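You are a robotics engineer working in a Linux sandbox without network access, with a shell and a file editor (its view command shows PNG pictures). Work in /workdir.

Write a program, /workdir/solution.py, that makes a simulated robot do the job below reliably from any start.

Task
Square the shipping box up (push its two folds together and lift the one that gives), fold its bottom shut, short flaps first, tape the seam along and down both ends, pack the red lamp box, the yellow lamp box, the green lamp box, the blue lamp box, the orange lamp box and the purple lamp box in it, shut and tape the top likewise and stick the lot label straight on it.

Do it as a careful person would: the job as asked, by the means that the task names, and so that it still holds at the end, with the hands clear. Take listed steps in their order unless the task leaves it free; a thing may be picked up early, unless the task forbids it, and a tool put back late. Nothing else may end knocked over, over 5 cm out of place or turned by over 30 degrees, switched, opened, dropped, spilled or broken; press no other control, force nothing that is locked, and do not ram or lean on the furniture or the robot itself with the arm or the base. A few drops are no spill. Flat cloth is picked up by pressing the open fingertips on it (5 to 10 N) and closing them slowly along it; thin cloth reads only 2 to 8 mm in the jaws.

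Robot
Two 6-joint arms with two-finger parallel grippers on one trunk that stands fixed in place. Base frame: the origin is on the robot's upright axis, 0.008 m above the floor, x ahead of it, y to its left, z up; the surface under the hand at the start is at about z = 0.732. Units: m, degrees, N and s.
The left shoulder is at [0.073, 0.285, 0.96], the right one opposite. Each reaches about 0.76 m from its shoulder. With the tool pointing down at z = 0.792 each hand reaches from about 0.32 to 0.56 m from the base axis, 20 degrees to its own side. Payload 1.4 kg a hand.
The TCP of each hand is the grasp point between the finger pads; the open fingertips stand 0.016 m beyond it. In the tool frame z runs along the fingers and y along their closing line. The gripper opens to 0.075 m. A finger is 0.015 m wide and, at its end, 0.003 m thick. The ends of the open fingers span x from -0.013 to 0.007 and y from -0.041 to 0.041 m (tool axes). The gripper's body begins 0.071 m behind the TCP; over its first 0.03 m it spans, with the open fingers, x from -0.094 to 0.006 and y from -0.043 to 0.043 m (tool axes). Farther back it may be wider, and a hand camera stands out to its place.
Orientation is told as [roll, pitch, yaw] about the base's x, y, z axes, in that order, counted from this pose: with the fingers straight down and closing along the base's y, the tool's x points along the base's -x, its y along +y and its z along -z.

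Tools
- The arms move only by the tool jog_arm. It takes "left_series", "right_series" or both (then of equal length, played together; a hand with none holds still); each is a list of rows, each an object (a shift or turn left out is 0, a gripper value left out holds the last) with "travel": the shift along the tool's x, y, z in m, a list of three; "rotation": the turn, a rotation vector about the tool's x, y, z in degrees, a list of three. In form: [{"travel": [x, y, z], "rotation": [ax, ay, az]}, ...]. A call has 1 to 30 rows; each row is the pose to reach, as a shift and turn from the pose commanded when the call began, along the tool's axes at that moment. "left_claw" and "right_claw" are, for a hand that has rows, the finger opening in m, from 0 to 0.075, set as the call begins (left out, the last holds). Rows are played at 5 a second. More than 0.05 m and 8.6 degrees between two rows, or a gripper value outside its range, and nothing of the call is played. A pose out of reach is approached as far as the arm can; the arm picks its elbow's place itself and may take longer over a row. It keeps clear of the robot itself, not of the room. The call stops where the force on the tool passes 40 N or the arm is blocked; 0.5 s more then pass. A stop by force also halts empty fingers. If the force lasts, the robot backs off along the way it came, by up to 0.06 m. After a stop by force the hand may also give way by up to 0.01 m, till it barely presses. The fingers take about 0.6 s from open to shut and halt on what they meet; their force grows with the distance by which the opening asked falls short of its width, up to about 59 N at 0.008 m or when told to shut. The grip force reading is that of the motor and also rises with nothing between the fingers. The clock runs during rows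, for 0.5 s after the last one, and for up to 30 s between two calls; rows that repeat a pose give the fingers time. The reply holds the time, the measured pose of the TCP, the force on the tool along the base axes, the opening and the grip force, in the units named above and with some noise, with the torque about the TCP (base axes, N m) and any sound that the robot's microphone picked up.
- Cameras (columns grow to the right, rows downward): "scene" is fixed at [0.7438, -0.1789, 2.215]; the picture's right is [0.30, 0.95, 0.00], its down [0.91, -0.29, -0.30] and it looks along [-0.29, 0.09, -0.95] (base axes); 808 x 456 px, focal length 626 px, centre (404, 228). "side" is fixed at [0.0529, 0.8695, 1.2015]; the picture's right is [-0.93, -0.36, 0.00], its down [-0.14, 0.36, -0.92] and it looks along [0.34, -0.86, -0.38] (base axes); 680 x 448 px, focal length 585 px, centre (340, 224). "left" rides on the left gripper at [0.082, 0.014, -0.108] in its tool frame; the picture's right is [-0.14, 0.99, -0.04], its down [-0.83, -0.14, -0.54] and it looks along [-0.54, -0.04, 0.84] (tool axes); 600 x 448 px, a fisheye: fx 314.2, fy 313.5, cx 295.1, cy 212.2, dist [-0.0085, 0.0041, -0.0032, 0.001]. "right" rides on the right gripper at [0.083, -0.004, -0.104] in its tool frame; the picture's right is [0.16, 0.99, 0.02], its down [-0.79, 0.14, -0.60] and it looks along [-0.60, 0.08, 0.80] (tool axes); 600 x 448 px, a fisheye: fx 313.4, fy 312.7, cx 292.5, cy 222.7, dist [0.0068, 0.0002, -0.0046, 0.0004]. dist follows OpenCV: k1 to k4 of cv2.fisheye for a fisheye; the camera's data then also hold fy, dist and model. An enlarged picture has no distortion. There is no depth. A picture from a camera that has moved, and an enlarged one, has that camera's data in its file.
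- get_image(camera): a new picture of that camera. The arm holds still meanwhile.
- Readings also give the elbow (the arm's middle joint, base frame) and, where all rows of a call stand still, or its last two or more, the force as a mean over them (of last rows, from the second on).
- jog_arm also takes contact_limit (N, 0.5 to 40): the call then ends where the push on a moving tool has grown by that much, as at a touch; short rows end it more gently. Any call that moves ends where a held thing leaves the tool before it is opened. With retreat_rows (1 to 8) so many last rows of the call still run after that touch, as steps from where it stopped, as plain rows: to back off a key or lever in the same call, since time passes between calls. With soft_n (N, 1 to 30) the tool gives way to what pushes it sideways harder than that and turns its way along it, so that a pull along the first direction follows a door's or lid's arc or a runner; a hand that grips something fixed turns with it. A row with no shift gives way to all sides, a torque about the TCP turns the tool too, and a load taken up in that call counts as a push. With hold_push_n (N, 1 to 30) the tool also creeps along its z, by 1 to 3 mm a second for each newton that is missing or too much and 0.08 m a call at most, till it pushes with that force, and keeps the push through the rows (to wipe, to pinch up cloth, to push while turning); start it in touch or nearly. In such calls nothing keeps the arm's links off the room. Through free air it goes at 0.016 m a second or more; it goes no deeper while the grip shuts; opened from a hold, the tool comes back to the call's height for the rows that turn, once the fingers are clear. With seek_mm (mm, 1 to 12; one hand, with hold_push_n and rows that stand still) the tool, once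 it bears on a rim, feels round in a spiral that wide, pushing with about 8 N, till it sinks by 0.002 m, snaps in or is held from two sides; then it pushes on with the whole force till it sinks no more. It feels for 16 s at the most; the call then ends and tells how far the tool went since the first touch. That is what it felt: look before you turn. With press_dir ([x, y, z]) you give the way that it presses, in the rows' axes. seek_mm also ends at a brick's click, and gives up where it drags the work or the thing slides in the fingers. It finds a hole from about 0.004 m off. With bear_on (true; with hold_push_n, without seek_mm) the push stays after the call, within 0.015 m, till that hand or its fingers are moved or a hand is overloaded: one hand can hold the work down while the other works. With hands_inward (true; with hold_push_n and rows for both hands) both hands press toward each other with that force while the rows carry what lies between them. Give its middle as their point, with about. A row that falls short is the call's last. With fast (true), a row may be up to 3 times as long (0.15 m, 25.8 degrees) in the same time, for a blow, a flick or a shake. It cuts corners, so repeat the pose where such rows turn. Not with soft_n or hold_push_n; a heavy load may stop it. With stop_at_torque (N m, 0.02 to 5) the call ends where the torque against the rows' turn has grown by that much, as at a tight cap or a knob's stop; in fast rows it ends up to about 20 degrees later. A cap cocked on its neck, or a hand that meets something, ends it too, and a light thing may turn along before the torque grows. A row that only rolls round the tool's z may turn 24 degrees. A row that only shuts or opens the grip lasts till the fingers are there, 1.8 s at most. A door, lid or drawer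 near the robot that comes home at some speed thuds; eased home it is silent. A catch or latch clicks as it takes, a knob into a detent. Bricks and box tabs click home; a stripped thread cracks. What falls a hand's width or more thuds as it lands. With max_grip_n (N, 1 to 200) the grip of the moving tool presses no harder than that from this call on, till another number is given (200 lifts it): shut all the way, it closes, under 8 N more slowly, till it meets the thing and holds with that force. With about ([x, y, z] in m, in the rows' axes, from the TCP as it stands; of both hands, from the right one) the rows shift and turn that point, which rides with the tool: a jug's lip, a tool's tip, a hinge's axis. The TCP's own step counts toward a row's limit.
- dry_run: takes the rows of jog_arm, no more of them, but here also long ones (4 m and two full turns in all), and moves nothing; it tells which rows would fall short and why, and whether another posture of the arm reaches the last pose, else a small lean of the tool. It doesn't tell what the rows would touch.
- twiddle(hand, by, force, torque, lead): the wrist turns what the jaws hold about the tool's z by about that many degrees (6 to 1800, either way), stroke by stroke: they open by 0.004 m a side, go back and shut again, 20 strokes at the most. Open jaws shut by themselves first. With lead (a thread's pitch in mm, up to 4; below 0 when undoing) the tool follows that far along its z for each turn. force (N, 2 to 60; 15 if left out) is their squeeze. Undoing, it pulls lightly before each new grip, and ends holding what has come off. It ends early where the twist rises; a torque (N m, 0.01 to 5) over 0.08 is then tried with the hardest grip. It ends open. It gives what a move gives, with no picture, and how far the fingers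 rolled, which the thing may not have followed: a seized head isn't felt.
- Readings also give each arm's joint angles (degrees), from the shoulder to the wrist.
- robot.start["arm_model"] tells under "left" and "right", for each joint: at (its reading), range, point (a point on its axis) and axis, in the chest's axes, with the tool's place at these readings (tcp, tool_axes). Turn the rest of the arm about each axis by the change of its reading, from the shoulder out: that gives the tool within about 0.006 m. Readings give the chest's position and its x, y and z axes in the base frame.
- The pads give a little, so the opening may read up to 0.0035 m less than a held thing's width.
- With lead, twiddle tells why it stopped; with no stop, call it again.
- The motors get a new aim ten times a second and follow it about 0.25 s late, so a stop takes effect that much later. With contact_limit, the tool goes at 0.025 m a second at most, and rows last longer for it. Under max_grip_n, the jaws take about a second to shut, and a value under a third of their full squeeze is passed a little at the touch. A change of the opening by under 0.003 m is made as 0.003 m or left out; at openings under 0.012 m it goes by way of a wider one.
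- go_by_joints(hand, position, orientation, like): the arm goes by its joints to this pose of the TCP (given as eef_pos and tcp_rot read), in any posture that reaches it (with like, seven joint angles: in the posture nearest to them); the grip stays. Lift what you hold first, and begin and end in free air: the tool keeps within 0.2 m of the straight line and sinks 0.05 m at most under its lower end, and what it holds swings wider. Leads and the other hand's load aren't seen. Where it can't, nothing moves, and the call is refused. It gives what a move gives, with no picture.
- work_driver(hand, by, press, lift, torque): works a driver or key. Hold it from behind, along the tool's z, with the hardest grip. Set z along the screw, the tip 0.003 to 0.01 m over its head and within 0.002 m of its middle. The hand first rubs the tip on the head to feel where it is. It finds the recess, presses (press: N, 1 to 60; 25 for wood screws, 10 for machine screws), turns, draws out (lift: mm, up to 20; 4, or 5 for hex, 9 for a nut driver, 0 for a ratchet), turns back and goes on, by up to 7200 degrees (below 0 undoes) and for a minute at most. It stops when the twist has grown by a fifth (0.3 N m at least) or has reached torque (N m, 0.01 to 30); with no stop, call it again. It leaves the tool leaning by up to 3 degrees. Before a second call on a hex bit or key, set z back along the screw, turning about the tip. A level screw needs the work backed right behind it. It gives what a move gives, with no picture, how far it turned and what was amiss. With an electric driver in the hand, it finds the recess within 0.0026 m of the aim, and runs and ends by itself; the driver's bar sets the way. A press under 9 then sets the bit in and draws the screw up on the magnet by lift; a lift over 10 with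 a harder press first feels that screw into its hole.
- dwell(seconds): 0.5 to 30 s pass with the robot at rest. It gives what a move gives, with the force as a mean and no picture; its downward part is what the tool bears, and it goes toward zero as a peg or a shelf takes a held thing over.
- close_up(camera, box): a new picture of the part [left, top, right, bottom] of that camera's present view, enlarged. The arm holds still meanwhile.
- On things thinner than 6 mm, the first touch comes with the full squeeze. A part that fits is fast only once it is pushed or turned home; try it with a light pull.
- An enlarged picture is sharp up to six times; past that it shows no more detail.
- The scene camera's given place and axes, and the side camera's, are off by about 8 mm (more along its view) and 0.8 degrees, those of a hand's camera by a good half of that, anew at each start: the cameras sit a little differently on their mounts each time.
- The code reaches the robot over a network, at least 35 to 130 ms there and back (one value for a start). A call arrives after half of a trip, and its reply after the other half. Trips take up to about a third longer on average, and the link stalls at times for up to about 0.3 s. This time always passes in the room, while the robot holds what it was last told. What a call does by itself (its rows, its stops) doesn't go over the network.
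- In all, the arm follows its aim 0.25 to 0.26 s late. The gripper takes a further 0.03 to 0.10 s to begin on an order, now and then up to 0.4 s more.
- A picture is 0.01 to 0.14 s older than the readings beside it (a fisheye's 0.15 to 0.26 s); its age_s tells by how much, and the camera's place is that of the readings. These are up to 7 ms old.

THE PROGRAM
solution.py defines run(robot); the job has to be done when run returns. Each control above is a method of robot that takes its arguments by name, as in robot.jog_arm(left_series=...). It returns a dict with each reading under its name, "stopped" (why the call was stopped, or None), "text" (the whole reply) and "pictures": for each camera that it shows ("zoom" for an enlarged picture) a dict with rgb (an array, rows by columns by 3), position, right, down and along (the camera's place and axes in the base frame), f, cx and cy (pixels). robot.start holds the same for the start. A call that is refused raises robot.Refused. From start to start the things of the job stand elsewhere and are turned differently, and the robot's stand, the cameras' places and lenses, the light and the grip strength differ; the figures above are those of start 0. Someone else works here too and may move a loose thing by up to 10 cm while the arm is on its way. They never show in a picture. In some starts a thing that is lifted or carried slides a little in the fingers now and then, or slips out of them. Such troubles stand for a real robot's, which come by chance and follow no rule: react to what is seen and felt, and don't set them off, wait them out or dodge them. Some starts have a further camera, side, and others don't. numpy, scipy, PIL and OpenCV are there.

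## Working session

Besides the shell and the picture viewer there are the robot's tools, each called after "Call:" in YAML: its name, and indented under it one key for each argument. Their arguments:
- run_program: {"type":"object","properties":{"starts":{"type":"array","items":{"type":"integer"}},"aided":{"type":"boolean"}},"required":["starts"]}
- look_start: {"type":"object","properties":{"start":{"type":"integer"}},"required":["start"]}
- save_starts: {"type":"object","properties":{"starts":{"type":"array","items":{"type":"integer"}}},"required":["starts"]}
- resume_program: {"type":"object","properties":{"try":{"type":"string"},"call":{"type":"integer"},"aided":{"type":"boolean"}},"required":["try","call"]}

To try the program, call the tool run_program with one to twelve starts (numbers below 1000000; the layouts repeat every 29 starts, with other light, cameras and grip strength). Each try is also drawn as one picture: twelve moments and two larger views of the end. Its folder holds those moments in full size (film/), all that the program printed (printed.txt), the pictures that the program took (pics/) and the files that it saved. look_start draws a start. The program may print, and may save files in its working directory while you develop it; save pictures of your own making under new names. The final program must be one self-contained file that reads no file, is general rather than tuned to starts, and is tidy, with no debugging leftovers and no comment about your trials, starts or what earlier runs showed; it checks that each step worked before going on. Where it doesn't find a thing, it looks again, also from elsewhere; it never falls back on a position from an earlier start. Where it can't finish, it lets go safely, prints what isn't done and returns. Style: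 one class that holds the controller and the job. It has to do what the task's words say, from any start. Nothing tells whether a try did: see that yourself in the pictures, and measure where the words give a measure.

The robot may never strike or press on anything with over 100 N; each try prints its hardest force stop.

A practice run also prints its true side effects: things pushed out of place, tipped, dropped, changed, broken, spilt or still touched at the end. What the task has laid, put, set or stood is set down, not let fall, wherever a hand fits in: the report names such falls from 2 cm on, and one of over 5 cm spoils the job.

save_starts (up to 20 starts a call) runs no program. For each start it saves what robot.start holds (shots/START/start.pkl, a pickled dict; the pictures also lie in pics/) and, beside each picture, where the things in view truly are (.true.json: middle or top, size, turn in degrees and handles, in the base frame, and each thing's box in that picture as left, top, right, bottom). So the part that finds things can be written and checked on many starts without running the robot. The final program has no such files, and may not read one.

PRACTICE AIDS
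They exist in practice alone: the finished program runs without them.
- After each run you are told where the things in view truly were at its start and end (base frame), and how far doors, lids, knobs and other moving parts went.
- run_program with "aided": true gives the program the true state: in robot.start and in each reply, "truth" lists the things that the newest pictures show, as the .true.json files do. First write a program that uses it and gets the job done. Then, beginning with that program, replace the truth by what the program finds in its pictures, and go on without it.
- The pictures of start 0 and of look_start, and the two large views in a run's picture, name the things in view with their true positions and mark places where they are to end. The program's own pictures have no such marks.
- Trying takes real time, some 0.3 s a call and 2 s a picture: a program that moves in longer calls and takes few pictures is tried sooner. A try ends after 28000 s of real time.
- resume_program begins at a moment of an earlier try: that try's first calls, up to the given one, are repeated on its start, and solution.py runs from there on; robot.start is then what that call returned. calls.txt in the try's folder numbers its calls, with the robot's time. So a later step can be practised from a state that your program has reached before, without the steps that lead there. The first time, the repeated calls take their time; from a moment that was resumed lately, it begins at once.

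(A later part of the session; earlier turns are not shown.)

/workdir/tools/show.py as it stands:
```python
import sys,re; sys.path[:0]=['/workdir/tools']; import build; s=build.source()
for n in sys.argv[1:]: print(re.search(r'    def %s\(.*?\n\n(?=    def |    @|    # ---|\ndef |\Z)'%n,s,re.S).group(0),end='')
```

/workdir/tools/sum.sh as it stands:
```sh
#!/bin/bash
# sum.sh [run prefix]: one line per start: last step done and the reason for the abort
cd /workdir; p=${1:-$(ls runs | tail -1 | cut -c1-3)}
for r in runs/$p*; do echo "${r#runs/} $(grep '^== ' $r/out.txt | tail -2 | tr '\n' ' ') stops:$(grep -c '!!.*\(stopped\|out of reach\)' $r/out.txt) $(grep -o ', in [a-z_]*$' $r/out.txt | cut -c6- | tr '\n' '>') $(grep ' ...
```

```bash
cd /workdir && bash tools/sum.sh 117 | cut -c1-260; for s in 22 23 4; do echo "== $s"; tail -40 runs/117_start$s/out.txt | cut -c1-220; done
```

```text
117_start1 == [558] t=1133.5 s19 == [558] t=1133.5 end  stops:2  
117_start13 == [540] t=1107.5 s19 == [540] t=1107.5 end  stops:0  
117_start16 == [573] t=1200.6 s19 == [573] t=1200.6 end  stops:0  
117_start2 == [526] t=1049.0 s19 == [526] t=1049.0 end  stops:0  
117_start22 == [168] t=359.3 s5 == [263] t=510.4 end  stops:1 run>main>see_through>tape>insist> RuntimeError: the tape doesn't stick on the left end
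117_start23 == [91] t=174.7 s2 == [118] t=227.0 end  stops:0 run>main>see_through>insist>square_up>reach_folds> RuntimeError: the hands don't get at the carton's folds
117_start25 == [548] t=1059.5 s19 == [548] t=1059.5 end  stops:0  
117_start4 == [181] t=402.0 s5 == [276] t=553.6 end  stops:1 run>main>see_through>tape>insist> RuntimeError: the tape doesn't stick on the left end
117_start5 == [573] t=1136.2 s19 == [573] t=1136.2 end  stops:1  
117_start6 == [551] t=1120.9 s19 == [551] t=1120.9 end  stops:0  
117_start7 == [538] t=1086.4 s19 == [538] t=1086.4 end  stops:0  
117_start9 == [530] t=1078.4 s19 == [530] t=1078.4 end  stops:2  
== 22
   box [  0.427   0.072 -65.198  87.635  90.143  90.     90.     89.724] 0.81
[181] reach (travel) -156.6 left [-58.  39.  14. 121.  69. 103.]
   seat [ 0.0008 -0.0003 -0.0001 -0.1732 -2.3984 -0.1769] 0.75
   roll [ 2.5 -5.5  0. ] 0.49
   press [-7.  1.  1.] [ 5. -2. -8.] 1
 -43 -45 -49 -47 -37R -27 -17R -5[201] reach -12.1 left [ 52.  49.  14.  81. 151.  61.]
 11R 4RRRRRR   box [  0.425   0.076 -65.671  87.349  89.877  90.     90.     89.88 ] 0.94
   seat [ 0.0002 -0.0002 -0.0001 -0.0978 -1.6071 -0.4087] 0.65
   roll [ 4.  -3.7 -0.7] 0.61
[212] !! stopped in row 1 (right hand): the held thing left the tool; the commanded pose is now the measured one
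[215] !! heard: snap
   press [ 56. -18.  82.] [-16. -11.  -3.] 14
 85 95 99 68 57 50 42 34   AGAIN: the tape doesn't stick on the left end
   seat [ 0.0001 -0.0002 -0.     -0.0433 -1.7332 -0.0708] 0.69
   roll [ 2.8 -3.7 -0.6] 0.54
   press [53. -3. 98.] [-26. -18.  -3.] 14
 96 105 111 77 68 59 52 51   AGAIN: the tape doesn't stick on the left end
   seat [ 0.0003 -0.0002 -0.     -0.0581 -1.66   -0.344 ] 0.65
   roll [ 4.3 -4.4  0.2] 0.59
[252] !! heard: snap
   press [ 64. -15. 109.] [-18. -46. -60.] 15
 108 117 123 89 79 70 61 53   AGAIN: the tape doesn't stick on the left end
ABORT Traceback (most recent call last):
  File "solution.py", line 2139, in run
    try: main(s)
         ~~~~^^^
  File "solution.py", line 2156, in main
    t=time.process_time(); s.see_through(step); s.done=i+1; s.mark(f's{i+1}'); P('   done:',what,'cpu',round(time.process_time()-t))
                           ~~~~~~~~~~~~~^^^^^^
  File "solution.py", line 2033, in see_through
    return step()
  File "solution.py", line 1745, in tape
    self.insist(self.tape_left_end, "the tape doesn't stick on the left end")
    ~~~~~~~~~~~^^^^^^^^^^^^^^^^^^^^^^^^^^^^^^^^^^^^^^^^^^^^^^^^^^^^^^^^^^^^^^
  File "solution.py", line 398, in insist
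    raise RuntimeError(trouble)
RuntimeError: the tape doesn't stick on the left end


== [263] t=510.4 end
== 23
[17] reach (travel) -18.5 left [ 37.  49.  14.  93. 143. -52.]
[73] reach (travel) -77.5 right [ 42.  40.  14. 126.  92. -77.]
[76] reach (travel) -78.5 right [ 42.  40.  14. 127.  92. -77.]

== [76] t=133.9 s1
   done: find the things cpu 19
   seat [ 0.0004  0.0002 -0.0001  0.1424  0.0645 -0.0952] 0.87

== [91] t=174.7 s2
   done: lay the tape gun ready cpu 21
[93] reach (travel) -3.0 right [ 47.  55.  55.  89. 129.  88.]
ABORT Traceback (most recent call last):
  File "solution.py", line 2139, in run
    try: main(s)
         ~~~~^^^
  File "solution.py", line 2156, in main
    t=time.process_time(); s.see_through(step); s.done=i+1; s.mark(f's{i+1}'); P('   done:',what,'cpu',round(time.process_time()-t))
                           ~~~~~~~~~~~~~^^^^^^
  File "solution.py", line 2033, in see_through
    return step()
  File "solution.py", line 394, in insist
    result = attempt()
  File "solution.py", line 1406, in square_up
    self.reach_folds(dict)
    ~~~~~~~~~~~~~~~~^^^^^^
  File "solution.py", line 1337, in reach_folds
    raise RuntimeError("the hands don't get at the carton's folds")
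RuntimeError: the hands don't get at the carton's folds


== [118] t=227.0 end
== 4
   seat [ 0.0003 -0.0003 -0.     -0.0239 -2.0056 -0.223 ] 0.77
   roll [-1.6 -3.3 -0.1] 0.7
[199] reach -15.4 left [ 55.  57.  14.  64. 153.  54.]
   press [-5.  3.  5.] [ 6.  0. -2.] 1
 -39 -42 -43 -43 -35R -25 -14R -5[213] reach -13.6 left [ 53.  50.  14.  68. 151.  53.]
[214] reach -15.7 left [ 54.  52.  14.  70. 153.  51.]
 13R 8RRRRRR   box [  0.435   0.032 -72.333  87.497  90.     89.809  89.774  90.   ] 0.96
   seat [-0.     -0.0002 -0.0001  0.0877 -1.5181 -0.066 ] 0.82
   roll [ 3.7 -5.  -0.6] 0.67
[227] !! stopped in row 1 (right hand): the held thing left the tool; the commanded pose is now the measured one
[229] !! heard: rip, snap
   press [ 59. -10.  97.] [-11.  -8.  -0.] 12
 105 112 119 87 76 68 59 52   AGAIN: the tape doesn't stick on the left end
   seat [ 0.0004 -0.0002 -0.0001  0.0716 -2.1815 -0.101 ] 0.86
   roll [ 2.8 -3.4 -1.5] 0.59
   press [ 67. -13. 118.] [-30. -17.  -1.] 12
 118 125 130 98 88 80 72 64   AGAIN: the tape doesn't stick on the left end
   seat [ 0.0065 -0.     -0.0001  0.1128 -0.5926  0.0829] 0.84
   roll [-2.3 -3.1  0.4] 0.7
[262] !! heard: thud
   press [ 69. -14. 132.] [-16. -42. -56.] 12
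 129 136 141 110 100 90 82 73   AGAIN: the tape doesn't stick on the left end
ABORT Traceback (most recent call last):
  File "solution.py", line 2139, in run
    try: main(s)
         ~~~~^^^
  File "solution.py", line 2156, in main
    t=time.process_time(); s.see_through(step); s.done=i+1; s.mark(f's{i+1}'); P('   done:',what,'cpu',round(time.process_time()-t))
                           ~~~~~~~~~~~~~^^^^^^
  File "solution.py", line 2033, in see_through
    return step()
  File "solution.py", line 1745, in tape
    self.insist(self.tape_left_end, "the tape doesn't stick on the left end")
    ~~~~~~~~~~~^^^^^^^^^^^^^^^^^^^^^^^^^^^^^^^^^^^^^^^^^^^^^^^^^^^^^^^^^^^^^^
  File "solution.py", line 398, in insist
    raise RuntimeError(trouble)
RuntimeError: the tape doesn't stick on the left end


== [276] t=553.6 end
```

```bash
cd /workdir && cat src/65_tape.py
```

```text
    # ------------------------------------------------------------------ taping

    def tape_strokes(self, hold):
        """The ways of the gun's roller: up the right wall, along the seam, down the left wall, and away to cut."""
        def roller(along, up, lean, force=ZERO, across=0):
            R, point = frame(-Y, mix(lean, X, Z)), vec(along, across, up)
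            return aim(point + R @ (hold.p - ROLLER), R @ hold.R, force, point)

        def astride(out, up, force=ZERO):
            inward = mix(45, -Z, -X)
            return aim(vec(LENGTH / 2 + BOARD + out, 0, up) + 0.015 * inward, frame(mix(28, inward, Y), X - Z) @ spin(180 * Z), force)

        def lifted(lean, *off):
            return shifted(self.bar(lean, 0, 0.01, 0.016, 16), vec(*off))

        held, steeper = self.bar(80, 19, swing=13), 6 * (self.rim == ON_BOTTOM)
        return SimpleNamespace(
            across=[roller(-0.2, 0.07, 35), roller(0.15, 0.07, 32), roller(0.15, 0, 22)],
            start=[roller(0.145, -0.025, 14), roller(0.138, -0.044, 14), roller(0.126, -0.044, 14)],
            up=[roller(0.114, up, 14, -7.5 * X) for up in (-0.044, -0.058, -0.008)],
            onto=[roller(0.127, 0.004, 15), roller(0.118, 0.027, 16)],
            press=[roller(0.09, 0.025, 11), roller(0.087, 0.013, 10)]
            + [roller(along, 0.013, 10, -10 * Z) for along in (0.087, 0.087, 0.097, 0.097, 0.083)],
            along=[roller(along, 0.013, lean, -8 * Z) for along, lean in ((0.078, 18), (0.06, 22), (0.02, 28), (-0.09, 28))]
            + [roller(-0.09, 0.013, 42, -8 * Z)],
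            over=[roller(-0.1, 0.013, 45, -7 * Z), roller(-0.106, 0.016, 48), roller(-0.138, 0.014, 50),
                  roller(-0.138, -0.01, 51), roller(-0.131, -0.028, 52)],
            down=[roller(-0.126, up, 52, 7.5 * X - pull * Z) for up, pull in ((-0.026, 0), (-0.014, 0), (-0.024, 1.5), (-0.06, 1.5))],
            off=[roller(-0.126, -0.06, 52), roller(-0.145, -0.055, 45), roller(-0.16, -0.055, 25)],
            cut=[roller(along, -0.06, 40, across=0.03) for along in (-0.18, -0.2, -0.22, -0.24)],
            hold=[held], back_top=held._replace(force=held.force + 5 * X),
            give_way=[self.bar(82, 0, swing=16), lifted(84, 0, 0, 0), lifted(84 - steeper, -0.01, -0.115, 0),
                      lifted(84 - 2 * steeper, 0.017, -0.124, -0.04)],
            hold_end=[astride(0.025, 0.03), astride(-0.001, 0.004), astride(-0.001, 0, -X - 10 * Z)],
            back_end=astride(-0.001, 0, -7 * X - 12 * Z))

    def taping_ease(self, place, hold):
        """Like ease, for the left hand's reach to both ends and for the right arm's distance from it and from the trunk."""
        def commanded(hand, goal):
            arm, q = self.arms[hand], self.posture(hand, goal)[0]
            return self.balls(hand, q + self.give(hand, q, goal) - arm.offsets, 0.02, False) - (*arm.shift, 0)

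        strokes = self.tape_strokes(hold)
        holding, aside, *aims = (self.on_box(goal, place) for goal in (
            strokes.hold[0], strokes.give_way[-1], strokes.start[1], *strokes.up[1:], strokes.press[2], strokes.down[-1]))
        room = min(self.room("left", goal) for goal in aims[1:])
        if room < -6:
            return room
        holder = commanded("right", holding)
        gaps = [ball_gap(commanded("left", goal), holder) for goal in aims[:4]]
        gaps.append(block_gap(commanded("right", aside)[8:], self.obstacles["robot"][0]) + 0.008)
        return min(1, (room + 3) / 12, (min(gaps) - 0.018) / 0.018)

    def work_place(self):
        """Where the box can best be shut and taped."""
        def score(numbers):
            place = vec(*numbers, 90)
            lane = rod(*(self.on_box(aim(vec(along, 0, -0.06), DOWN), place).p for along in (-0.25, 0.16)), 0.03)
            free = min(1, self.gap(wire(self.standing_box(place)[::3]), apart) / 0.03, self.on_map(self.inland, place) / 0.02 - 4,
                       self.gap(lane, (*apart, "gun")) / 0.005)
            rooms = vec(*(self.room(hand, self.on_box(goal, place)) for hand, goal in hardest))
            taping = min(max(self.taping_ease(place + drift + spread, hold) for hold in self.gun_holds(True))
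                         for spread in ((0.004, -0.005, 3, 0), (-0.004, 0.004, -3, 0)))
            return 2 * free + np.minimum(rooms / 10, 0.8).sum() + 2 * taping - np.abs(numbers - (0.435, 0.05, -72)) @ (2, 2, 0.005)

        strokes, apart = self.flap_strokes(), ("carton", "box", "table")
        drift = (-0.005, -0.005, 1, 0) if self.rim == ON_FLAPS else (0.006, -0.022, 8, 0)  # as the flaps are folded
        hardest = [("right", goal) for goal in (strokes.short["right"][-1], *strokes.both[2::4], strokes.hold[-1])]
        hardest += [("left", goal) for goal in (*strokes.short["left"][2::6], strokes.front[3])]
        return vec(*self.choose(score, [(0.41, 0.5), (-0.05, 0.14), (-88, -60)], 10, 6), 90)

    def unroll(self, ways):
        """Like work. It tells how often tape was heard to come off the roll, and 0 if it was heard to part."""
        before = len(self.heard)
        self.work(ways, 0.006)
        return self.heard[before:].count("rip") * ("snap" not in self.heard[before:])

    def roller_miss(self):
        """How far the roller stands from its aim, along the box's axes."""
        arm, pose = self.arms["left"], self.pose("left")
        return (pose.p - arm.goal.p + (pose.R - arm.goal.R) @ arm.load.point) @ spin(self.places["box"][2] * Z)

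    def aligned_strokes(self):
        """The strokes for the present hold, shifted across the seam by what the scene camera sees the roll stand off."""
        def shape(shift):
            return [roll + shift @ spin(self.places["box"][2] * Z).T]

        hold, pose = self.present_hold(), self.pose("left")
        rim = HUB + 0.0545 * mix(np.arange(0, 360, 15)[:, None], X, Y)
        roll = pose.p + (np.vstack([rim - 0.024 * Z, rim + 0.024 * Z]) - hold.p) @ hold.R @ pose.R.T
        view = self.look("scene", self.patch(roll.mean(0), 0.12, 0.12, 0.12).reshape(-1, 3))
        view.watched = "left"
        shift, met = self.fit([view], [self.only_hue(view, "yellow")], shape, ZERO, (0.008, 0.008, 0.002), (24, 12, 5))
        P("   roll", (1000 * shift).round(1), round(met, 2))
        return self.tape_strokes(shifted(hold, 1.4 * shift[1] * (met > 0.3) * Z))

    def roll_on_wall(self, way, backing):
        """Presses the roller on while the right hand backs the box, and rolls it along the wall where that is felt to be.

        It tells whether the tape was heard to stick well down the wall.
        """
        def eased(goal, share):
            return {"left": [Aim(*goal[:2], share * goal.force, share * goal.moment)],
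                    "right": [backing._replace(force=backing.force * (share, 1, 1))]}

        def height():
            pose = self.pose("left")
            return (pose.p + pose.R @ self.arms["left"].load.point)[2] - self.table - self.rim

        for share in (0.3, 0.65, 1):
            self.work(eased(way[0], share))
        P("   press", (1000 * self.roller_miss()).round(), (1000 * (self.pose("right").p - self.arms["right"].goal.p) @ spin(self.places["box"][2] * Z)).round(), self.heard.count("rip"))
        place, stuck = self.places["box"], False
        felt = vec(*self.roller_miss()[0] * mix(place[2], X, Y), 0)
        self.note("box", place + felt)
        for goal in self.between({"left": way}, 0.0105, 6, {"left": way[0]})["left"]:
            before = height()
            if self.unroll(eased(goal, 1)) and (before + height()) / 2 < -0.028:
                stuck = True
        for share in (0.5, 0):
            self.work(eased(way[-1], share))
        self.note("box", place + felt / 2)
        return stuck

    def tape_right_end(self):
        """Starts the tape on the right wall and rolls it over the edge. It tells whether the tape stuck all the way."""
        strokes, aside = self.aligned_strokes(), 0
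        self.work({"left": strokes.start})
        if self.roll_on_wall(strokes.up, strokes.back_top):
            self.work({"left": strokes.onto}, 0.006)
            for _ in range(3):
                stuck = self.unroll({"left": [goal._replace(p=goal.p - aside * Y) for goal in strokes.press]})
                _, aside, above = self.roller_miss()
                if stuck and above > -0.012:
                    return strokes
            self.work({"left": strokes.press[1::-1]})
        self.work({"left": [shifted(strokes.across[1], 0.04 * Z), strokes.across[2]]}, 0.015)
        self.follow_box()
        return None

    def tape_left_end(self):
        """Rolls the tape from the seam's end down the left wall. It tells whether the tape stuck."""
        strokes = self.aligned_strokes()
        self.work({"left": strokes.over})
        if self.roll_on_wall(strokes.down, strokes.back_end):
            return True
        self.work({"left": [strokes.off[1], *strokes.over[:0:-1], shifted(strokes.along[-1], 0.01 * (X + Z)), strokes.along[-1]]})
        return False

    def tape(self):
        """Tapes the seam and both ends while the right hand holds the box."""
        def ease(hold):
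            return 3 * self.taping_ease(self.places["box"], hold) + max(0, self.gun_ease(self.places["gun"], hold))

        self.stand_back("left")
        self.follow_box()
        hold = max(self.gun_holds(True), key=ease)
        P("   taping ease", self.taping_ease(self.places["box"], hold), hold.R[2, 2])
        if self.gun_ease(self.places["gun"], hold) < 0.5:
            self.shift_gun(self.parking_place(hold))
        strokes = self.tape_strokes(hold)
        if np.linalg.norm(self.pose("right").p - self.on_box(strokes.hold[0]).p) > 0.06:
            self.travel("right", self.on_box(strokes.give_way[1]), 0.02)
        self.work({"right": strokes.hold})
        self.follow_box()
        self.take_gun(hold)
        self.travel("left", self.on_box(strokes.across[0]))
        self.work({"left": strokes.across}, 0.03)
        strokes = self.insist(self.tape_right_end, "the tape doesn't stick on the right end")
        self.work({"right": strokes.give_way}, 0.015)
        self.expect(self.unroll({"left": strokes.along}) > 3, "the tape doesn't stick on the seam")
        self.follow_box()
        self.travel("right", self.on_box(strokes.hold_end[0]), 0.035)
        self.work({"right": strokes.hold_end})
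        self.insist(self.tape_left_end, "the tape doesn't stick on the left end")
        cuts = self.heard.count("snap")
        self.work({"left": strokes.off})
        for goal in strokes.cut:
            if self.heard.count("snap") == cuts:
                self.work({"left": [goal]})
        self.expect(self.heard.count("snap") > cuts, "the tape isn't cut")
        self.work({"right": strokes.hold_end[::-1]})
        self.stand_back("right")
        self.set_down("left", self.places["gun"], 0.05)
        self.peek_ends()
```

```bash
cd /workdir && cat src/20_motion.py; grep -h "!! stopped" runs/11[5-7]_*/out.txt | sed 's/^\[[0-9]*\]//' | sed 's/row [0-9]*/row/' | sort | uniq -c
```

```text
    # ------------------------------------------------------------------ moving

    def call(self, tool, **arguments):
        reply = getattr(self.robot, tool)(**arguments)
        if "left_eef_pos" in reply:
            self.reply = reply
        self.heard += str(reply.get("heard", "")).replace(",", " ").split()
        return reply

    @staticmethod
    def expect(condition, trouble):
        if not condition:
            raise RuntimeError(trouble)

    @staticmethod
    def insist(attempt, trouble, times=3):
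        """Repeats an attempt till it gives a result."""
        for _ in range(times):
            result = attempt()
            if result:
                return result
            P("   AGAIN:", trouble)
        raise RuntimeError(trouble)

    def take_measured_as_commanded(self, hand):
        arm = self.arms[hand]
        arm.commanded, arm.goal, arm.in_step = self.joints(hand), self.pose(hand), False

    def play(self, rows, claws=None, **options):
        """Plays joint commands, as many for one hand as for the other."""
        rows = {hand: np.vstack([self.arms[hand].commanded, q]) for hand, q in rows.items()}
        pieces = 1
        for hand, q in rows.items():
            p, R = self.chain(hand, np.linspace(q[:-1], q[1:], 11))[2:]
            shifts = np.linalg.norm(np.diff(p, axis=0), axis=2)
            turns = np.degrees(np.linalg.norm(np.diff(R, axis=0), axis=(2, 3))) / np.sqrt(2)
            pieces = np.maximum(pieces, np.ceil(10 * np.maximum(shifts / 0.045, turns / 8).max(0)))
            self.arms[hand].claw = (claws or {}).get(hand, self.arms[hand].claw)
        rows = {hand: np.vstack([np.linspace(a, b, int(n) + 1)[1:] for a, b, n in zip(q, q[1:], pieces)])
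                for hand, q in rows.items()}
        done = 0
        while done < pieces.sum():
            arguments = {hand + "_claw": float(claw) for hand, claw in (claws or {}).items()}
            for hand, q in rows.items():
                arm = self.arms[hand]
                origin, axes = self.chain(hand, arm.commanded)[2:]
                p, R = self.chain(hand, q[done:done + 30])[2:]
                travels = (p - TIP * R[:, :, 2] - origin) @ axes + TIP * Z
                arguments[hand + "_series"] = [{"travel": travel.tolist(), "rotation": turn.tolist()}
                                               for travel, turn in zip(travels, unspin(axes.T @ R))]
                arm.commanded = q[done:done + 30][-1]
            resting = {hand: self.joints(hand) for hand in HANDS if hand not in rows}
            reply = self.call("jog_arm", **arguments, **options)
            stopped = reply["stopped"] or ("out of reach" if "out of reach" in reply["text"] else None)
            if stopped:
                self.recover(resting if reply["stopped"] else {}, rows)
            self.check_loads()
            if stopped:
                self.expect("held thing" in stopped, "a move was cut short: " + stopped)
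                done += int(stopped.split()[3]) - 1 if stopped.split()[3].isdigit() else 29
                return self.play({hand: q[min(done, len(q) - 1):] for hand, q in rows.items()}, claws, **options)
            done += 30

    def recover(self, resting, moving):
        """A stop makes both arms stay where they are. A hand that was resting on something then presses on it again."""
        self.call("dwell", seconds=0.8)
        for hand in moving:
            self.take_measured_as_commanded(hand)
        for hand, q in resting.items():
            arm = self.arms[hand]
            pressing, arm.commanded, arm.in_step = arm.commanded, q, False
            self.play({hand: [pressing]})

    def check_loads(self):
        for hand, arm in self.arms.items():
            if arm.load and arm.load.weight and self.opening(hand) < 0.014:
                self.fallen, arm.load = (hand, arm.load.name), None
                raise InterruptedError(f"a thing has slipped out of the {hand} hand")

    def between(self, ways, step, turn, starts=None):
        """Aims at most a step and a turn apart, on straight lines through each hand's aims."""
        last = dict(starts or {hand: self.arms[hand].goal for hand in ways})
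        rows = {hand: [] for hand in ways}
        for goals in zip(*ways.values()):
            turns = [unspin(goal.R @ last[hand].R.T) for hand, goal in zip(ways, goals)]
            count = max(max(np.linalg.norm(goal.p - last[hand].p) / step, np.linalg.norm(by) / turn)
                        for hand, goal, by in zip(ways, goals, turns))
            for hand, goal, by in zip(ways, goals, turns):
                start, last[hand] = last[hand], goal
                for share in np.linspace(0, 1, max(1, int(np.ceil(count - 1e-6))) + 1)[1:]:
                    blend = Aim(*(a + share * (b - a) for a, b in zip(start, goal)))
                    rows[hand].append(blend._replace(R=spin(share * by) @ start.R))
        return rows

    def move(self, ways, step=0.015, turn=6, claws=None):
        """Moves one hand or both on straight lines through lists of aims."""
        rows = self.between(ways, step, turn)
        self.play({hand: [self.command(hand, row) for row in rows[hand]] for hand in ways}, claws)
        for hand, way in ways.items():
            self.arms[hand].goal = way[-1]

    def move_both(self, steps, step=0.01, turn=4):
        self.move({hand: [aims[hand] for aims in steps] for hand in HANDS}, step, turn)

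    def grip(self, hand, claw, force=200):
        goal = self.arms[hand].goal
        self.play({hand: [self.command(hand, goal)] * 3}, {hand: claw}, max_grip_n=force)
        self.arms[hand].goal = goal

    def route(self, hand, start, end, margin=0.02):
        """Postures that lead clear of everything from start to end."""
        arm = self.arms[hand]
        ends = np.array([start, end])
        tips, slack = self.pose_at(hand, ends).p, self.clearance(hand, ends) - 0.002

        def free(a, b):
            q = np.linspace(a, b, int(np.abs(b - a).max() / 3) + 3)
            away = np.linalg.norm(self.pose_at(hand, q).p[:, None] - tips, axis=2)
            return (self.clearance(hand, q) >= np.minimum(margin, (slack + 0.15 * away).min(1))).all()

        if free(start, end):
            return [end]
        for lift in (0.05, 0.1, 0.16):
            raised = [self.command(hand, shifted(self.pose_at(hand, q), (tips[:, 2].max() + lift - tip[2]) * Z))
                      for q, tip in zip(ends, tips)]
            if free(start, raised[0]) and free(*raised) and free(raised[1], end):
                return [*raised, end]
        for spread in (15, 30, 45):
            vias = start + self.random.random((300, 1)) * (end - start) + self.random.normal(0, spread, (300, 6))
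            vias = np.clip(vias, arm.low + 3, arm.high - 3)
            vias = vias[(self.clearance(hand, vias) > margin) & self.faces_outward(hand, vias)]
            from_start, to_end = [], []
            for via in sorted(vias, key=lambda q: np.linalg.norm((ends - q) * (1, 1, 1, 1, 1, 0.3), axis=1).sum())[:40]:
                leaves, arrives = free(start, via), free(via, end)
                if leaves and arrives:
                    return [via, end]
                from_start += [via] * int(leaves)
                to_end += [via] * int(arrives)
            for first, second in itertools.product(from_start[:5], to_end[:5]):
                if free(first, second):
                    return [first, second, end]
        if margin > 0.005:
            return self.route(hand, start, end, margin / 2)
        raise RuntimeError(f"the {hand} arm finds no clear way")

    def faces_outward(self, hand, q):
        """Whether the wrist lies well ahead of the arm's upright axis, where its posture is plain."""
        wrist = self.chain(hand, q)[0][..., 4, :] - self.arms[hand].base
        return (wrist * mix(q[..., :1], X, Y)).sum(-1) > 0.09

    def travel(self, hand, goal, claw=None):
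        """Takes a hand through free air to an aim."""
        arm = self.arms[hand]
        if not arm.in_step:
            self.fall_in_step(hand)
        arm.claw = arm.claw if claw is None else claw
        end = self.command(hand, goal)
        sag = self.give(hand, end, goal)
        way = self.route(hand, self.joints(hand), end - sag)
        way = [np.clip(q + self.give(hand, q, goal), arm.low, arm.high) for q in way[:-1]] + [end]
        self.play({hand: way}, None if claw is None else {hand: claw})
        arm.goal = goal
        if not arm.in_step:
            self.fall_in_step(hand)

    def fall_in_step(self, hand):
        """Rows count from the pose last commanded: after a stop, this makes that pose known again."""
        arm = self.arms[hand]
        q = np.clip(arm.commanded, arm.low, arm.high)
        p, R = self.chain(hand, q)[2:]
        try:
            reply = self.call("go_by_joints", hand=hand, position=(p - TIP * R[:, 2]).tolist(),
                              orientation=Rotation.from_matrix(R @ DOWN).as_euler("xyz", degrees=True).tolist(),
                              like=np.insert(q, 2, 0).tolist())
        except self.robot.Refused:
            return
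        arm.commanded, arm.in_step = q, not reply["stopped"]

    def stand_back(self, hand, points=None):
        """Folds an arm away to where it hides the least of the table, or of these points, from the scene camera."""
        if points is None:
            points = self.patch(vec(0.5, 0, self.table), 0.22, 0.55, 0.055).reshape(-1, 3)
        eye = self.camera_pose("scene")[0]
        rays = unit(np.asarray(points) - eye)
        q = np.array([(SIDE[hand] * swing, lift, bend, nod, 90, 0) for swing in range(-30, 121, 15)
                      for lift, bend, nod in ((-25, 110, 75), (-40, 112, 72), (-55, 108, 78))], float)
        q = q[self.clearance(hand, q) > 0.025]
        balls = self.balls(hand, q)
        misses = np.linalg.norm(np.cross(balls[:, :, None, :3] - eye, rays), axis=-1) - balls[:, :, 3:]
        hidden = (misses.min(1) < 0.02).mean(1)
        far = np.abs(q - self.joints(hand)).max(1)
        near = self.pose_at(hand, q).p[:, 1] * SIDE[hand] < 0.25
        self.travel(hand, self.pose_at(hand, q[np.argmin(hidden + 0.05 * near + far / 5000)]))

      1  !! stopped in row (left hand): the held thing left the tool; the commanded pose is now the measured one
     11  !! stopped in row (right hand): the held thing left the tool; the commanded pose is now the measured one
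      1  -22 -19R -13 -26R -34 -44R -51 -60[222] !! stopped in row (right hand): the held thing left the tool; the commanded pose is now the measured one
      1  -60SR[462] !! stopped in row (right hand): the held thing left the tool; the commanded pose is now the measured one
      1  -61SR[502] !! stopped in row (right hand): the held thing left the tool; the commanded pose is now the measured one
      1  -63SR[490] !! stopped in row (right hand): the held thing left the tool; the commanded pose is now the measured one
```

```bash
cd /workdir && cat src/55_square.py
```

```text
    # ------------------------------------------------------------------ squaring the carton up

    def fold_aims(self, place, points, tilts=(28, 15), squeeze=0, down=0, across=0):
        """Aims with the shut fingertips on the two folds, which lie at these points (along u, up)."""
        u, a = mix(place[2], X, Y), mix(place[2], Y, -X)
        tips = [vec(*place[:2], self.table) + along * u + across * a + up * Z for along, up in points]
        push = squeeze * unit(tips[1] - tips[0])
        return {hand: self.leaned(hand, aim(tip, spin(-SIDE[hand] * tilt * a) @ frame(-Z, -u), force), u, range(8, 45, 7))
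                for hand, tip, tilt, force in zip(HANDS, tips, tilts, (push - down * Z, -push))}

    def opening_aims(self, place, rise, tip):
        """The right wall has risen off the table by rise degrees, and the front wall by tip.

        While the folds are sharp, the tips aim under them, so that any slipping takes them deeper.
        """
        hinge = vec(LENGTH / 2 + 0.002, np.interp(rise, (42, 75), (-0.012, 0.002)))
        points = [hinge + 0.222 * mix(tip, -X, Y)[:2], hinge + 0.15 * mix(rise, X, Y)[:2]]
        tilts = np.interp(tip, (0, 15, 55), (28, 34, 45)), np.interp(rise, (28, 56, 90), (15, 30, 46))
        return self.fold_aims(place, points, tilts, np.interp(rise, (32, 56, 75), (8, 4.5, 3)))

    def lift_aim(self, crease, yaw, pitch, skew, depth=0.047):
        """A pinch on a long flap that points down toward its crease by pitch degrees."""
        u, inward = mix(yaw, X, Y), mix(pitch, mix(yaw, Y, -X), -Z)
        return aim(crease - (FLAP - depth) * inward, frame(mix(skew, inward, u), np.cross(u, inward)))

    def upper_crease(self, place):
        corner = place[3] if len(place) > 3 else 90
        return (vec(*place[:2], self.table + 1.5 * BOARD) + WIDTH * mix(corner, mix(place[2], X, Y), Z)
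                - HEIGHT / 2 * mix(place[2], Y, -X))

    def lift_ease(self, place, pitch, skew):
        aims = [self.lift_aim(self.upper_crease(place), place[2], pitch, skew, depth) for depth in (0.047, -0.02)]
        return self.ease("left", aims, ("carton", "arm"), 0.05) - (pitch + abs(skew)) / 200

    @staticmethod
    def sliding_way(start, end):
        """Places on the flat carton's way, which first leads off from the things at its right."""
        return [start, *np.linspace(start - 0.015 * mix(start[2], X, Y), end, 4)]

    def squaring_ease(self, place):
        """How well the carton can be brought to a place and opened there."""
        gaps = [self.gap(wire(self.lying_carton(*step)[6:]), ("carton", "table"))
                for step in self.sliding_way(self.places["carton"], place)]
        free = min(1, gaps[-1] / 0.025, self.on_map(self.inland, place) / 0.02 - 3) + 100 * min(0, min(gaps) - min(gaps[0], 0.015))
        if free < 0:
            return free - 9
        steps = [self.fold_aims(place, FOLDS + vec((-0.011, 0), (0.011, 0)), down=5)]
        steps += [self.opening_aims(place, *angles) for angles in ((30, 0), (56, 34), (90, 53), (90, 0))]
        lift = max(self.lift_ease(place, pitch, skew) for pitch, skew in ((8, 14), (20, 20)))
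        return free + self.ease_of_both(steps, ["carton"]) + lift - 2 * np.linalg.norm((place - (0.42, 0.07, -88)) * (1, 1, 0.003))

    def reach_folds(self, plan):
        """Sets the fingertips down beside the flat carton, after a last look. plan gives their tilts and place across."""
        outside = FOLDS + vec((-0.011, 0.003), (0.011, 0.003))
        for _ in range(4):
            before, hold = self.places["carton"], plan()
            for hand, goal in self.fold_aims(before, outside + (0, 0.1), **hold).items():
                self.travel(hand, goal, 0)
            place = self.locate("carton", "left")
            above, beside = (self.fold_aims(place, outside + (0, up), **hold) for up in (0.1, 0))
            if (all(np.linalg.norm(self.pose(hand).p - above[hand].p) < 0.015 for hand in HANDS) and not self.things_moved()
                    and self.ease_of_both([beside], ["carton"]) > 0):
                self.move_both([above, beside], 0.012)
                return hold
        raise RuntimeError("the hands don't get at the carton's folds")

    def slide_carton(self, end):
        """Takes the flat carton between the fingertips and slides it to a place."""
        def hold_of(numbers):
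            return {"tilts": numbers[:2], "across": numbers[2]}

        def score(numbers):
            steps = [self.fold_aims(place, FOLDS + vec((-0.011, 0), (0.011, 0)), **hold_of(numbers))
                     for place in self.sliding_way(self.places["carton"], end)]
            footing = min(self.on_map(self.inland, aims["left"].p) for aims in steps)
            return (self.ease_of_both(steps, ["carton"]) + min(1, footing / 0.02)
                    - np.abs(numbers - (15, 3, -0.02)) @ (0.005, 0.005, 1))

        hold = self.reach_folds(lambda: hold_of(self.choose(score, [(-10, 22), (-25, 10), (-0.115, 0.04)], 8, 6)))
        way = self.sliding_way(self.places["carton"], end)
        beside = [self.fold_aims(way[0], FOLDS + vec((-out, 0), (out, 0.003)), down=2, **hold) for out in (0.011, -0.001)]
        self.move_both(beside, 0.005)
        self.move_both([self.fold_aims(place, FOLDS + vec((0, 0), (0, 0.003)), squeeze=4, down=1.5, **hold) for place in way])
        self.move_both([self.fold_aims(end, FOLDS + vec((-0.011, up), (0.011, up)), **hold) for up in (0.004, 0.1)])
        self.note("carton", end)

    def folds_held(self, place):
        """Whether the carton is still between the fingertips: if one slips off, the left one runs on."""
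        return (self.pose("left").p[:2] - place[:2]) @ mix(place[2], X, Y)[:2] < FOLDS[0, 0] + 0.008

    def touch_right_fold(self, place, height):
        """Sets the right fingertips against the fold's edge at a height that is measured up from the table."""
        def aims(out, up, squeeze=0):
            return self.fold_aims(place, FOLDS + vec((0, 0), (out, up)), squeeze=squeeze, down=3)

        self.move_both([aims(0.01, 0.003), aims(0.01, -0.009)], 0.005)
        tip = self.pose("right")
        wanted = min(tip.p[2] - self.table, 0.003) + height - np.abs(tip.R[2]) @ (0.0065, 0.006, 0)
        up = wanted + 0.001
        for _ in range(4):
            self.move_both([aims(0.008, up), aims(-0.001, up), aims(0, up, 5)], 0.004)
            miss = self.table + wanted - self.pose("right").p[2]
            P("fold", round(miss, 4))
            if abs(miss) < 0.0013 or not self.folds_held(place):
                break
            up += 0.8 * miss
        return self.folds_held(place)

    def crack_open(self, place):
        """Lifts the right fold a little and pushes the folds together. It tells whether the carton gave."""
        def apart():
            return np.linalg.norm(self.pose("left").p - self.pose("right").p)

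        self.move_both([self.fold_aims(place, FOLDS + vec((-0.011, 0), (0.011, 0.003)), down=3)], 0.005)
        for _ in range(3):
            if not self.touch_right_fold(place, next(self.fold_heights)):
                break
            lying, flat = {hand: arm.goal for hand, arm in self.arms.items()}, apart()
            raised = [FOLDS[0], FOLDS[0] + flat * mix(12, X, Y)[:2]]
            self.move_both([{hand: goal._replace(force=1.6 * goal.force) for hand, goal in lying.items()}])
            for squeeze in range(8, 27, 3):
                self.move_both([self.fold_aims(place, raised, squeeze=squeeze, down=3 + squeeze / 8)] * 2, 0.008, 3)
                if apart() < flat - 0.002 - 0.0007 * squeeze:
                    P(squeeze, round(flat - apart(), 4))
                    return apart() > flat - 0.003 * squeeze
            self.move_both([self.fold_aims(place, raised, squeeze=5, down=3), lying], 0.008, 3)
        return False

    def square_up(self):
        """Opens the carton so far past square that it springs back to square. It tells whether it did."""
        best = self.choose(self.squaring_ease, [(0.39, 0.53), (-0.08, 0.28), (-115, -60)], 12, 14)
        if self.squaring_ease(best) > self.squaring_ease(self.places["carton"]) + 0.06:
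            self.slide_carton(best)
        self.reach_folds(dict)
        place = self.places["carton"]
        gave = self.crack_open(place)
        if gave:
            self.move_both([self.opening_aims(place, *angles)
                            for angles in ((30, 0), (32, 15), (42, 27), (56, 34), (75, 40), (90, 45), (90, 53))])
            self.call("dwell", seconds=8)
            self.move_both([self.opening_aims(place, 90, tip) for tip in (45, 30, 20, 10, 0)])
            self.note("carton", vec(*place, 90))
        u = mix(place[2], X, Y)
        self.move_both([{hand: shifted(self.arms[hand].goal, by)
                         for hand, by in zip(HANDS, (0.03 * Z - 0.025 * u, 0.02 * Z + 0.04 * gave * u))}])
        for hand in HANDS:
            self.stand_back(hand)
        opened = self.spot_carton(self.look("scene", self.patch(vec(*place[:2], self.table), 0.25, 0.3, 0.05).reshape(-1, 3)),
                                  vec(*place, 90), 0.1) if gave else None
        P(place, opened)
        self.short("squared")
        if opened is None or opened[3] < 45:
            self.locate("carton", "left", place)
            return False
        self.note("carton", opened)
        return True

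    def stand_up(self):
        """Takes the lying carton by a bottom flap and stands it on its top flaps."""
        place, target = self.places["carton"], self.work_place()
        pitch, skew = self.choose(lambda angles: self.lift_ease(place, *angles), [(5, 25), (12, 22)])
        crease, yaw = self.upper_crease(place), place[2]
        pinch = self.lift_aim(crease, yaw, pitch, skew)
        self.travel("left", shifted(pinch, -0.075 * mix(yaw, Y, -X)), 0.05)
        self.move({"left": [pinch]})
        self.grip("left", 0)
        a = mix(target[2], Y, -X)
        edge = vec(*target[:2], self.table + 0.011) - 0.06 * a
        arc = [self.lift_aim(edge + 0.241 * mix(angle + 39.5, -a, Z), target[2], 66, skew) for angle in (63, 72, 82, 92)]
        self.move({"left": [self.lift_aim(crease + 0.11 * Z, yaw, 50, skew), shifted(arc[0], 0.02 * Z)]}, 0.012)
        self.peek("carried")
        self.move({"left": arc[:1]}, 0.004)
        self.peek("set")
        self.grip("left", 0.035)
        self.move({"left": arc[1:]}, 0.008)
        self.move({"left": [shifted(arc[-1], 0.07 * Z - 0.01 * a)]})
        del self.obstacles["carton"]
        self.note("box", target)
        self.stand_back("left")
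        P(target)
        self.locate("box", "left")
```

```bash
cd /workdir && sed -n 200,220p runs/117_start22/calls.txt | cut -c1-330; ls runs/117_start22 | head -30; cat tools/dev.py | head -80
```

```text
200 405.8 s jog_arm
201 409.3 s jog_arm
202 413.5 s jog_arm
203 420.1 s jog_arm
204 424.5 s jog_arm
205 424.6 s close_up
206 431.0 s jog_arm
207 433.2 s jog_arm
208 434.3 s dwell
209 434.3 s get_image
210 434.6 s close_up
211 438.5 s jog_arm
212 439.9 s jog_arm
213 441.3 s dwell
214 442.6 s jog_arm
215 443.5 s jog_arm
216 444.4 s jog_arm
217 447.0 s jog_arm
218 447.9 s jog_arm
219 448.9 s jog_arm
220 449.9 s jog_arm
calls.txt
film
film.png
log.pkl
out.txt
pics
printed.txt
solution.py
"""dev.py script [runprefix call|tag]: builds solution.py = src + harness + dev/script.py"""
import sys,glob,pickle,base64,os; sys.path[:0]=['/workdir/tools']; import build
def text(script,state=None):
    return build.source()+open('/workdir/tools/harness.py').read()+f'STATE={state and base64.b64encode(state)!r}\n'+(open('/workdir/tools/logs.py').read() if os.path.exists('/workdir/tools/logs.py') else '')+open(f'/workdir/dev/{script}.py').read()
def getstate(run,key):
    d=glob.glob(f'/workdir/runs/{run}')+glob.glob(f'/workdir/runs/{run}*'); S=pickle.load(open(d[0]+'/log.pkl','rb'))['states']; n=int(key) if str(key).isdigit() else S[key]
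    return d[0],n,S[n]
if __name__=='__main__':
    st=None
    if len(sys.argv)>2: d,n,st=getstate(*sys.argv[2:4]); print(d,n)
    open('/workdir/solution.py','w').write(text(sys.argv[1],st))
```

```bash
cd /workdir && cat tools/harness.py | head -120; cat tools/logs.py; ./py tools/show.py work on_box
```

```text
# ======================================================================= dev harness
import pickle, base64, zlib, traceback, time
np.set_printoptions(precision=4, suppress=True, linewidth=190)
_out = open('out.txt', 'w')
def P(*a): print(*a, file=_out, flush=True)
def _pack(o):
    if isinstance(o, Aim): return ('__Aim', tuple(o))
    if isinstance(o, Block): return ('__Block', tuple(o))
    if isinstance(o, SimpleNamespace): return ('__NS', _pack(vars(o)))
    if isinstance(o, dict): return {k: _pack(v) for k, v in o.items()}
    if isinstance(o, (list, tuple)): return type(o)(_pack(v) for v in o)
    return o
def _unpack(o):
    if isinstance(o, tuple) and len(o) == 2 and isinstance(o[0], str) and o[0].startswith('__'):
        return Aim(*o[1]) if o[0] == '__Aim' else Block(*o[1]) if o[0] == '__Block' else SimpleNamespace(**_unpack(o[1]))
    if isinstance(o, dict): return {k: _unpack(v) for k, v in o.items()}
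    if isinstance(o, (list, tuple)): return type(o)(_unpack(v) for v in o)
    return o
class Halt(BaseException): pass
class Dev(BoxPacker):
    def __init__(s, robot, state=None):
        s.views = []; s.states = {}; s.truth = {t['name']: t for t in robot.start.get('truth', [])}; s.fresh = {}; s.n = 0
        if state: s.__dict__.update(_unpack(state)); s.robot = robot
        else: BoxPacker.__init__(s, robot)
        for k in HUES:
            if k in s.places and len(s.places[k]) == 5: s.places[k] = np.r_[s.places[k], 0]
        for l in s.lenses.values():
            if 'shape' in l: l['rgb'] = np.zeros(l['shape'], np.uint8)
    def state(s):
        d = {k: v for k, v in vars(s).items() if k not in ('robot', 'views', 'states') and not callable(v)}
        d['reply'] = {k: v for k, v in s.reply.items() if k not in ('pictures', 'truth')}
        d['lenses'] = {c: dict({k: v for k, v in l.items() if k != 'rgb'}, shape=l['rgb'].shape) for c, l in s.lenses.items()}
        return zlib.compress(pickle.dumps(_pack(d)))
    def note(s, k, p): return BoxPacker.note(s, k, np.r_[p, 0] if k in HUES and len(p) == 5 else p)
    def mark(s, tag=''):
        s.states[s.n] = s.state()
        if tag: P(f'\n== [{s.n}] t={s.reply.get("clock")} {tag}'); s.states[tag] = s.n
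    def call(s, tool, **k):
        s.n += 1
        try: r = BoxPacker.call(s, tool, **k)
        except s.robot.Refused as e: P(f'[{s.n}] REFUSED', tool, str(e)[:150]); raise
        if 'truth' in r: s.fresh = {t['name']: t for t in r['truth']}; s.truth.update(s.fresh)
        for l in r['text'].split('\n'):
            if any(w in l for w in ('stopped', 'out of reach', 'leant')) or ('heard' in l and l.strip('heard: rip,')): P(f'[{s.n}] !!', l[:170])
        return r
    def look(s, *a, **k):
        v = BoxPacker.look(s, *a, **k); v.n = s.n
        s.views.append(_pack(SimpleNamespace(**{k: x for k, x in vars(v).items() if k != 'rgb'}, truth=s.fresh))); s.mark()
        return v
    def command(s, hand, goal):
        q = BoxPacker.command(s, hand, goal); r = s.room(hand, goal)
        if r < getattr(s, 'worst', (0,))[0]: s.worst = (round(r, 1), hand, s.posture(hand, goal)[0].round())
        return q
    def move(s, *a, **k):
        s.worst = (0,); BoxPacker.move(s, *a, **k); s.mark()
        if s.worst[0] < -2: P(f'[{s.n}] reach', *s.worst)
    def travel(s, *a, **k):
        s.worst = (0,); BoxPacker.travel(s, *a, **k); s.mark()
        if s.worst[0] < -2: P(f'[{s.n}] reach (travel)', *s.worst)
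    def unroll(s, ways):
        n = len(s.heard); r = BoxPacker.unroll(s, ways); p = s.pose('left')
        x = (p.p + p.R @ s.arms['left'].load.point - s.on_box(aim(ZERO, DOWN)).p) @ spin(s.places['box'][2] * Z)
        print(' %d%s' % (round(x[2] * 1000), ''.join(h[0].upper() for h in s.heard[n:])), end='', file=_out); return r
    def short(s, tag=''):
        t = s.fresh; b = t.get('shipping box', {})
        P(f'  [{s.n}] {tag} T:', b.get('centre'), b.get('yaw'), b.get('tilt'), 'in', t.get('shipping box inside', {}).get('top'), 'th', [v['now'] for k, v in t.items() if 'wall' in k][:2],
          ' '.join(k[13] + k.split()[3][0] + '=' + str(int(v['now'])) for k, v in sorted(t.items()) if 'flap' in k))
    def peek(s, tag='', at=None, size=0.16, camera='side'):
        at = vec(0.44, 0.03, 0.85) if at is None else at
        s.look(camera if camera in s.lenses else 'scene', corners(Block(at, np.eye(3), np.full(3, size)))); s.short(tag)
    def dump(s): pickle.dump(dict(views=s.views, states=s.states), open('log.pkl', 'wb'))
def run(robot):
    s = Dev(robot, STATE and pickle.loads(zlib.decompress(base64.b64decode(STATE))))
    try: main(s)
    except BaseException: P('ABORT', traceback.format_exc()[-900:])
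    s.mark('end'); s.dump()
def _peek_ends(s):
    if not PEEK_ENDS: return
    for h in HANDS:
        pts = np.array([s.on_box(aim(vec(-SIDE[h] * .114, a, z), DOWN)).p for a in (-.05, .05) for z in (-.09, 0)])
        for q in s.viewpoints(h, pts - .035 * Z, 1, .22, -.8 * SIDE[h] * mix(s.places['box'][2], X, Y)):
            s.travel(h, s.pose_at(h, q), OPEN); s.look(h, pts); P('ENDPIC', s.n)
        s.stand_back(h)
Dev.peek_ends = _peek_ends; PEEK_ENDS = False
    def work(self, ways, step=0.01, turn=6):
        """Like move, for aims on the box."""
        self.move({hand: [self.on_box(goal) for goal in way] for hand, way in ways.items()}, step, turn)

    def on_box(self, goal, place=None):
        """An aim that is given from the middle of the box's rim, in the base frame."""
        place = self.places["box"] if place is None else place
        R = spin(place[2] * Z)
        return Aim(vec(*place[:2], self.table + self.rim) + R @ goal.p, *(R @ part for part in goal[1:]))
cat: tools/logs.py: No such file or directory
```

```bash
cd /workdir && ./py tools/show.py give command pose; cat dev/d4.py; ls dev | tail -5; for f in runs/11[5-7]_*/out.txt; do grep -H -o "\[[0-9]*\] !! stopped in row [0-9]* ([a-z]* hand)" $f | while read l; do n=$(echo $l | sed 's/.*\[\([0-9]*\)\].*/\1/'); echo "$l  next: $(grep '^== ' $f | awk -v n=$n '{gsub(/[][]/,"",$2); if ($2+0>=n) {print $2, $4; exit}}')"; done; done
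```

```text
    def give(self, hand, q, goal):
        """How far the soft joints give under the aim's force and the hand's load."""
        points, axes, p, R = self.chain(hand, q + self.arms[hand].offsets)
        moments = np.cross(p - points, goal.force) + goal.moment
        load = self.arms[hand].load
        if load:
            moments += np.cross(p + R @ load.centre - points, load.weight * Z)
        return np.degrees((axes * moments).sum(1) / STIFFNESS)

    def command(self, hand, goal):
        """The joint command for an aim. Out of reach, the tool leans to keep its working point in place."""
        arm = self.arms[hand]
        q, _ = self.posture(hand, goal)
        give = self.give(hand, q, goal)
        low, high = np.maximum(arm.low, arm.low - give), np.minimum(arm.high, arm.high - give)
        if (q < low).any() or (q > high).any():
            def miss(trial):
                p, R = self.pose_at(hand, trial)[:2]
                point = arm.load.point if arm.load else ZERO
                return np.r_[1000 * (p - goal.p + (R - goal.R) @ point), 0.25 * unspin(R @ goal.R.T)]
            q = least_squares(miss, np.clip(q, low + 0.1, high - 0.1), bounds=(low, high), max_nfev=25).x
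        return np.clip(q + self.give(hand, q, goal), arm.low, arm.high)

    def pose(self, hand):
        return self.pose_at(hand, self.joints(hand))

def main(s):
    if s.rim is None: s.rim=ON_FLAPS; s.flaps=0,0,0,0
    if not hasattr(s,'home'): s.home=vec(.579,.2336,25.2)
    s.done=getattr(s,'done',0)
    for i,(what,step) in list(enumerate(s.steps()))[s.done:UNTIL]:
        t=time.process_time(); s.see_through(step); s.done=i+1; s.mark(f's{i+1}'); P('   done:',what,'cpu',round(time.process_time()-t))
d43.py
d44.py
d5.py
d7.py
d9.py
runs/116_start18/out.txt:[247] !! stopped in row 5 (right hand)  next: 260 s6
runs/116_start18/out.txt:[490] !! stopped in row 6 (right hand)  next: 503 s16
runs/116_start20/out.txt:[263] !! stopped in row 5 (right hand)  next: 277 s6
runs/116_start20/out.txt:[502] !! stopped in row 1 (right hand)  next: 521 s16
runs/116_start22/out.txt:[222] !! stopped in row 1 (right hand)  next: 239 s6
runs/116_start23/out.txt:[227] !! stopped in row 6 (right hand)  next: 241 s6
runs/116_start24/out.txt:[227] !! stopped in row 5 (right hand)  next: 240 s6
runs/116_start24/out.txt:[400] !! stopped in row 3 (left hand)  next: 481 s16
runs/116_start24/out.txt:[462] !! stopped in row 1 (right hand)  next: 481 s16
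runs/117_start1/out.txt:[228] !! stopped in row 6 (right hand)  next: 241 s6
runs/117_start1/out.txt:[490] !! stopped in row 1 (right hand)  next: 506 s17
runs/117_start22/out.txt:[212] !! stopped in row 1 (right hand)  next: 263 end
runs/117_start4/out.txt:[227] !! stopped in row 1 (right hand)  next: 276 end
runs/117_start5/out.txt:[508] !! stopped in row 6 (right hand)  next: 521 s17
runs/117_start9/out.txt:[222] !! stopped in row 5 (right hand)  next: 235 s6
runs/117_start9/out.txt:[474] !! stopped in row 5 (right hand)  next: 487 s17
```

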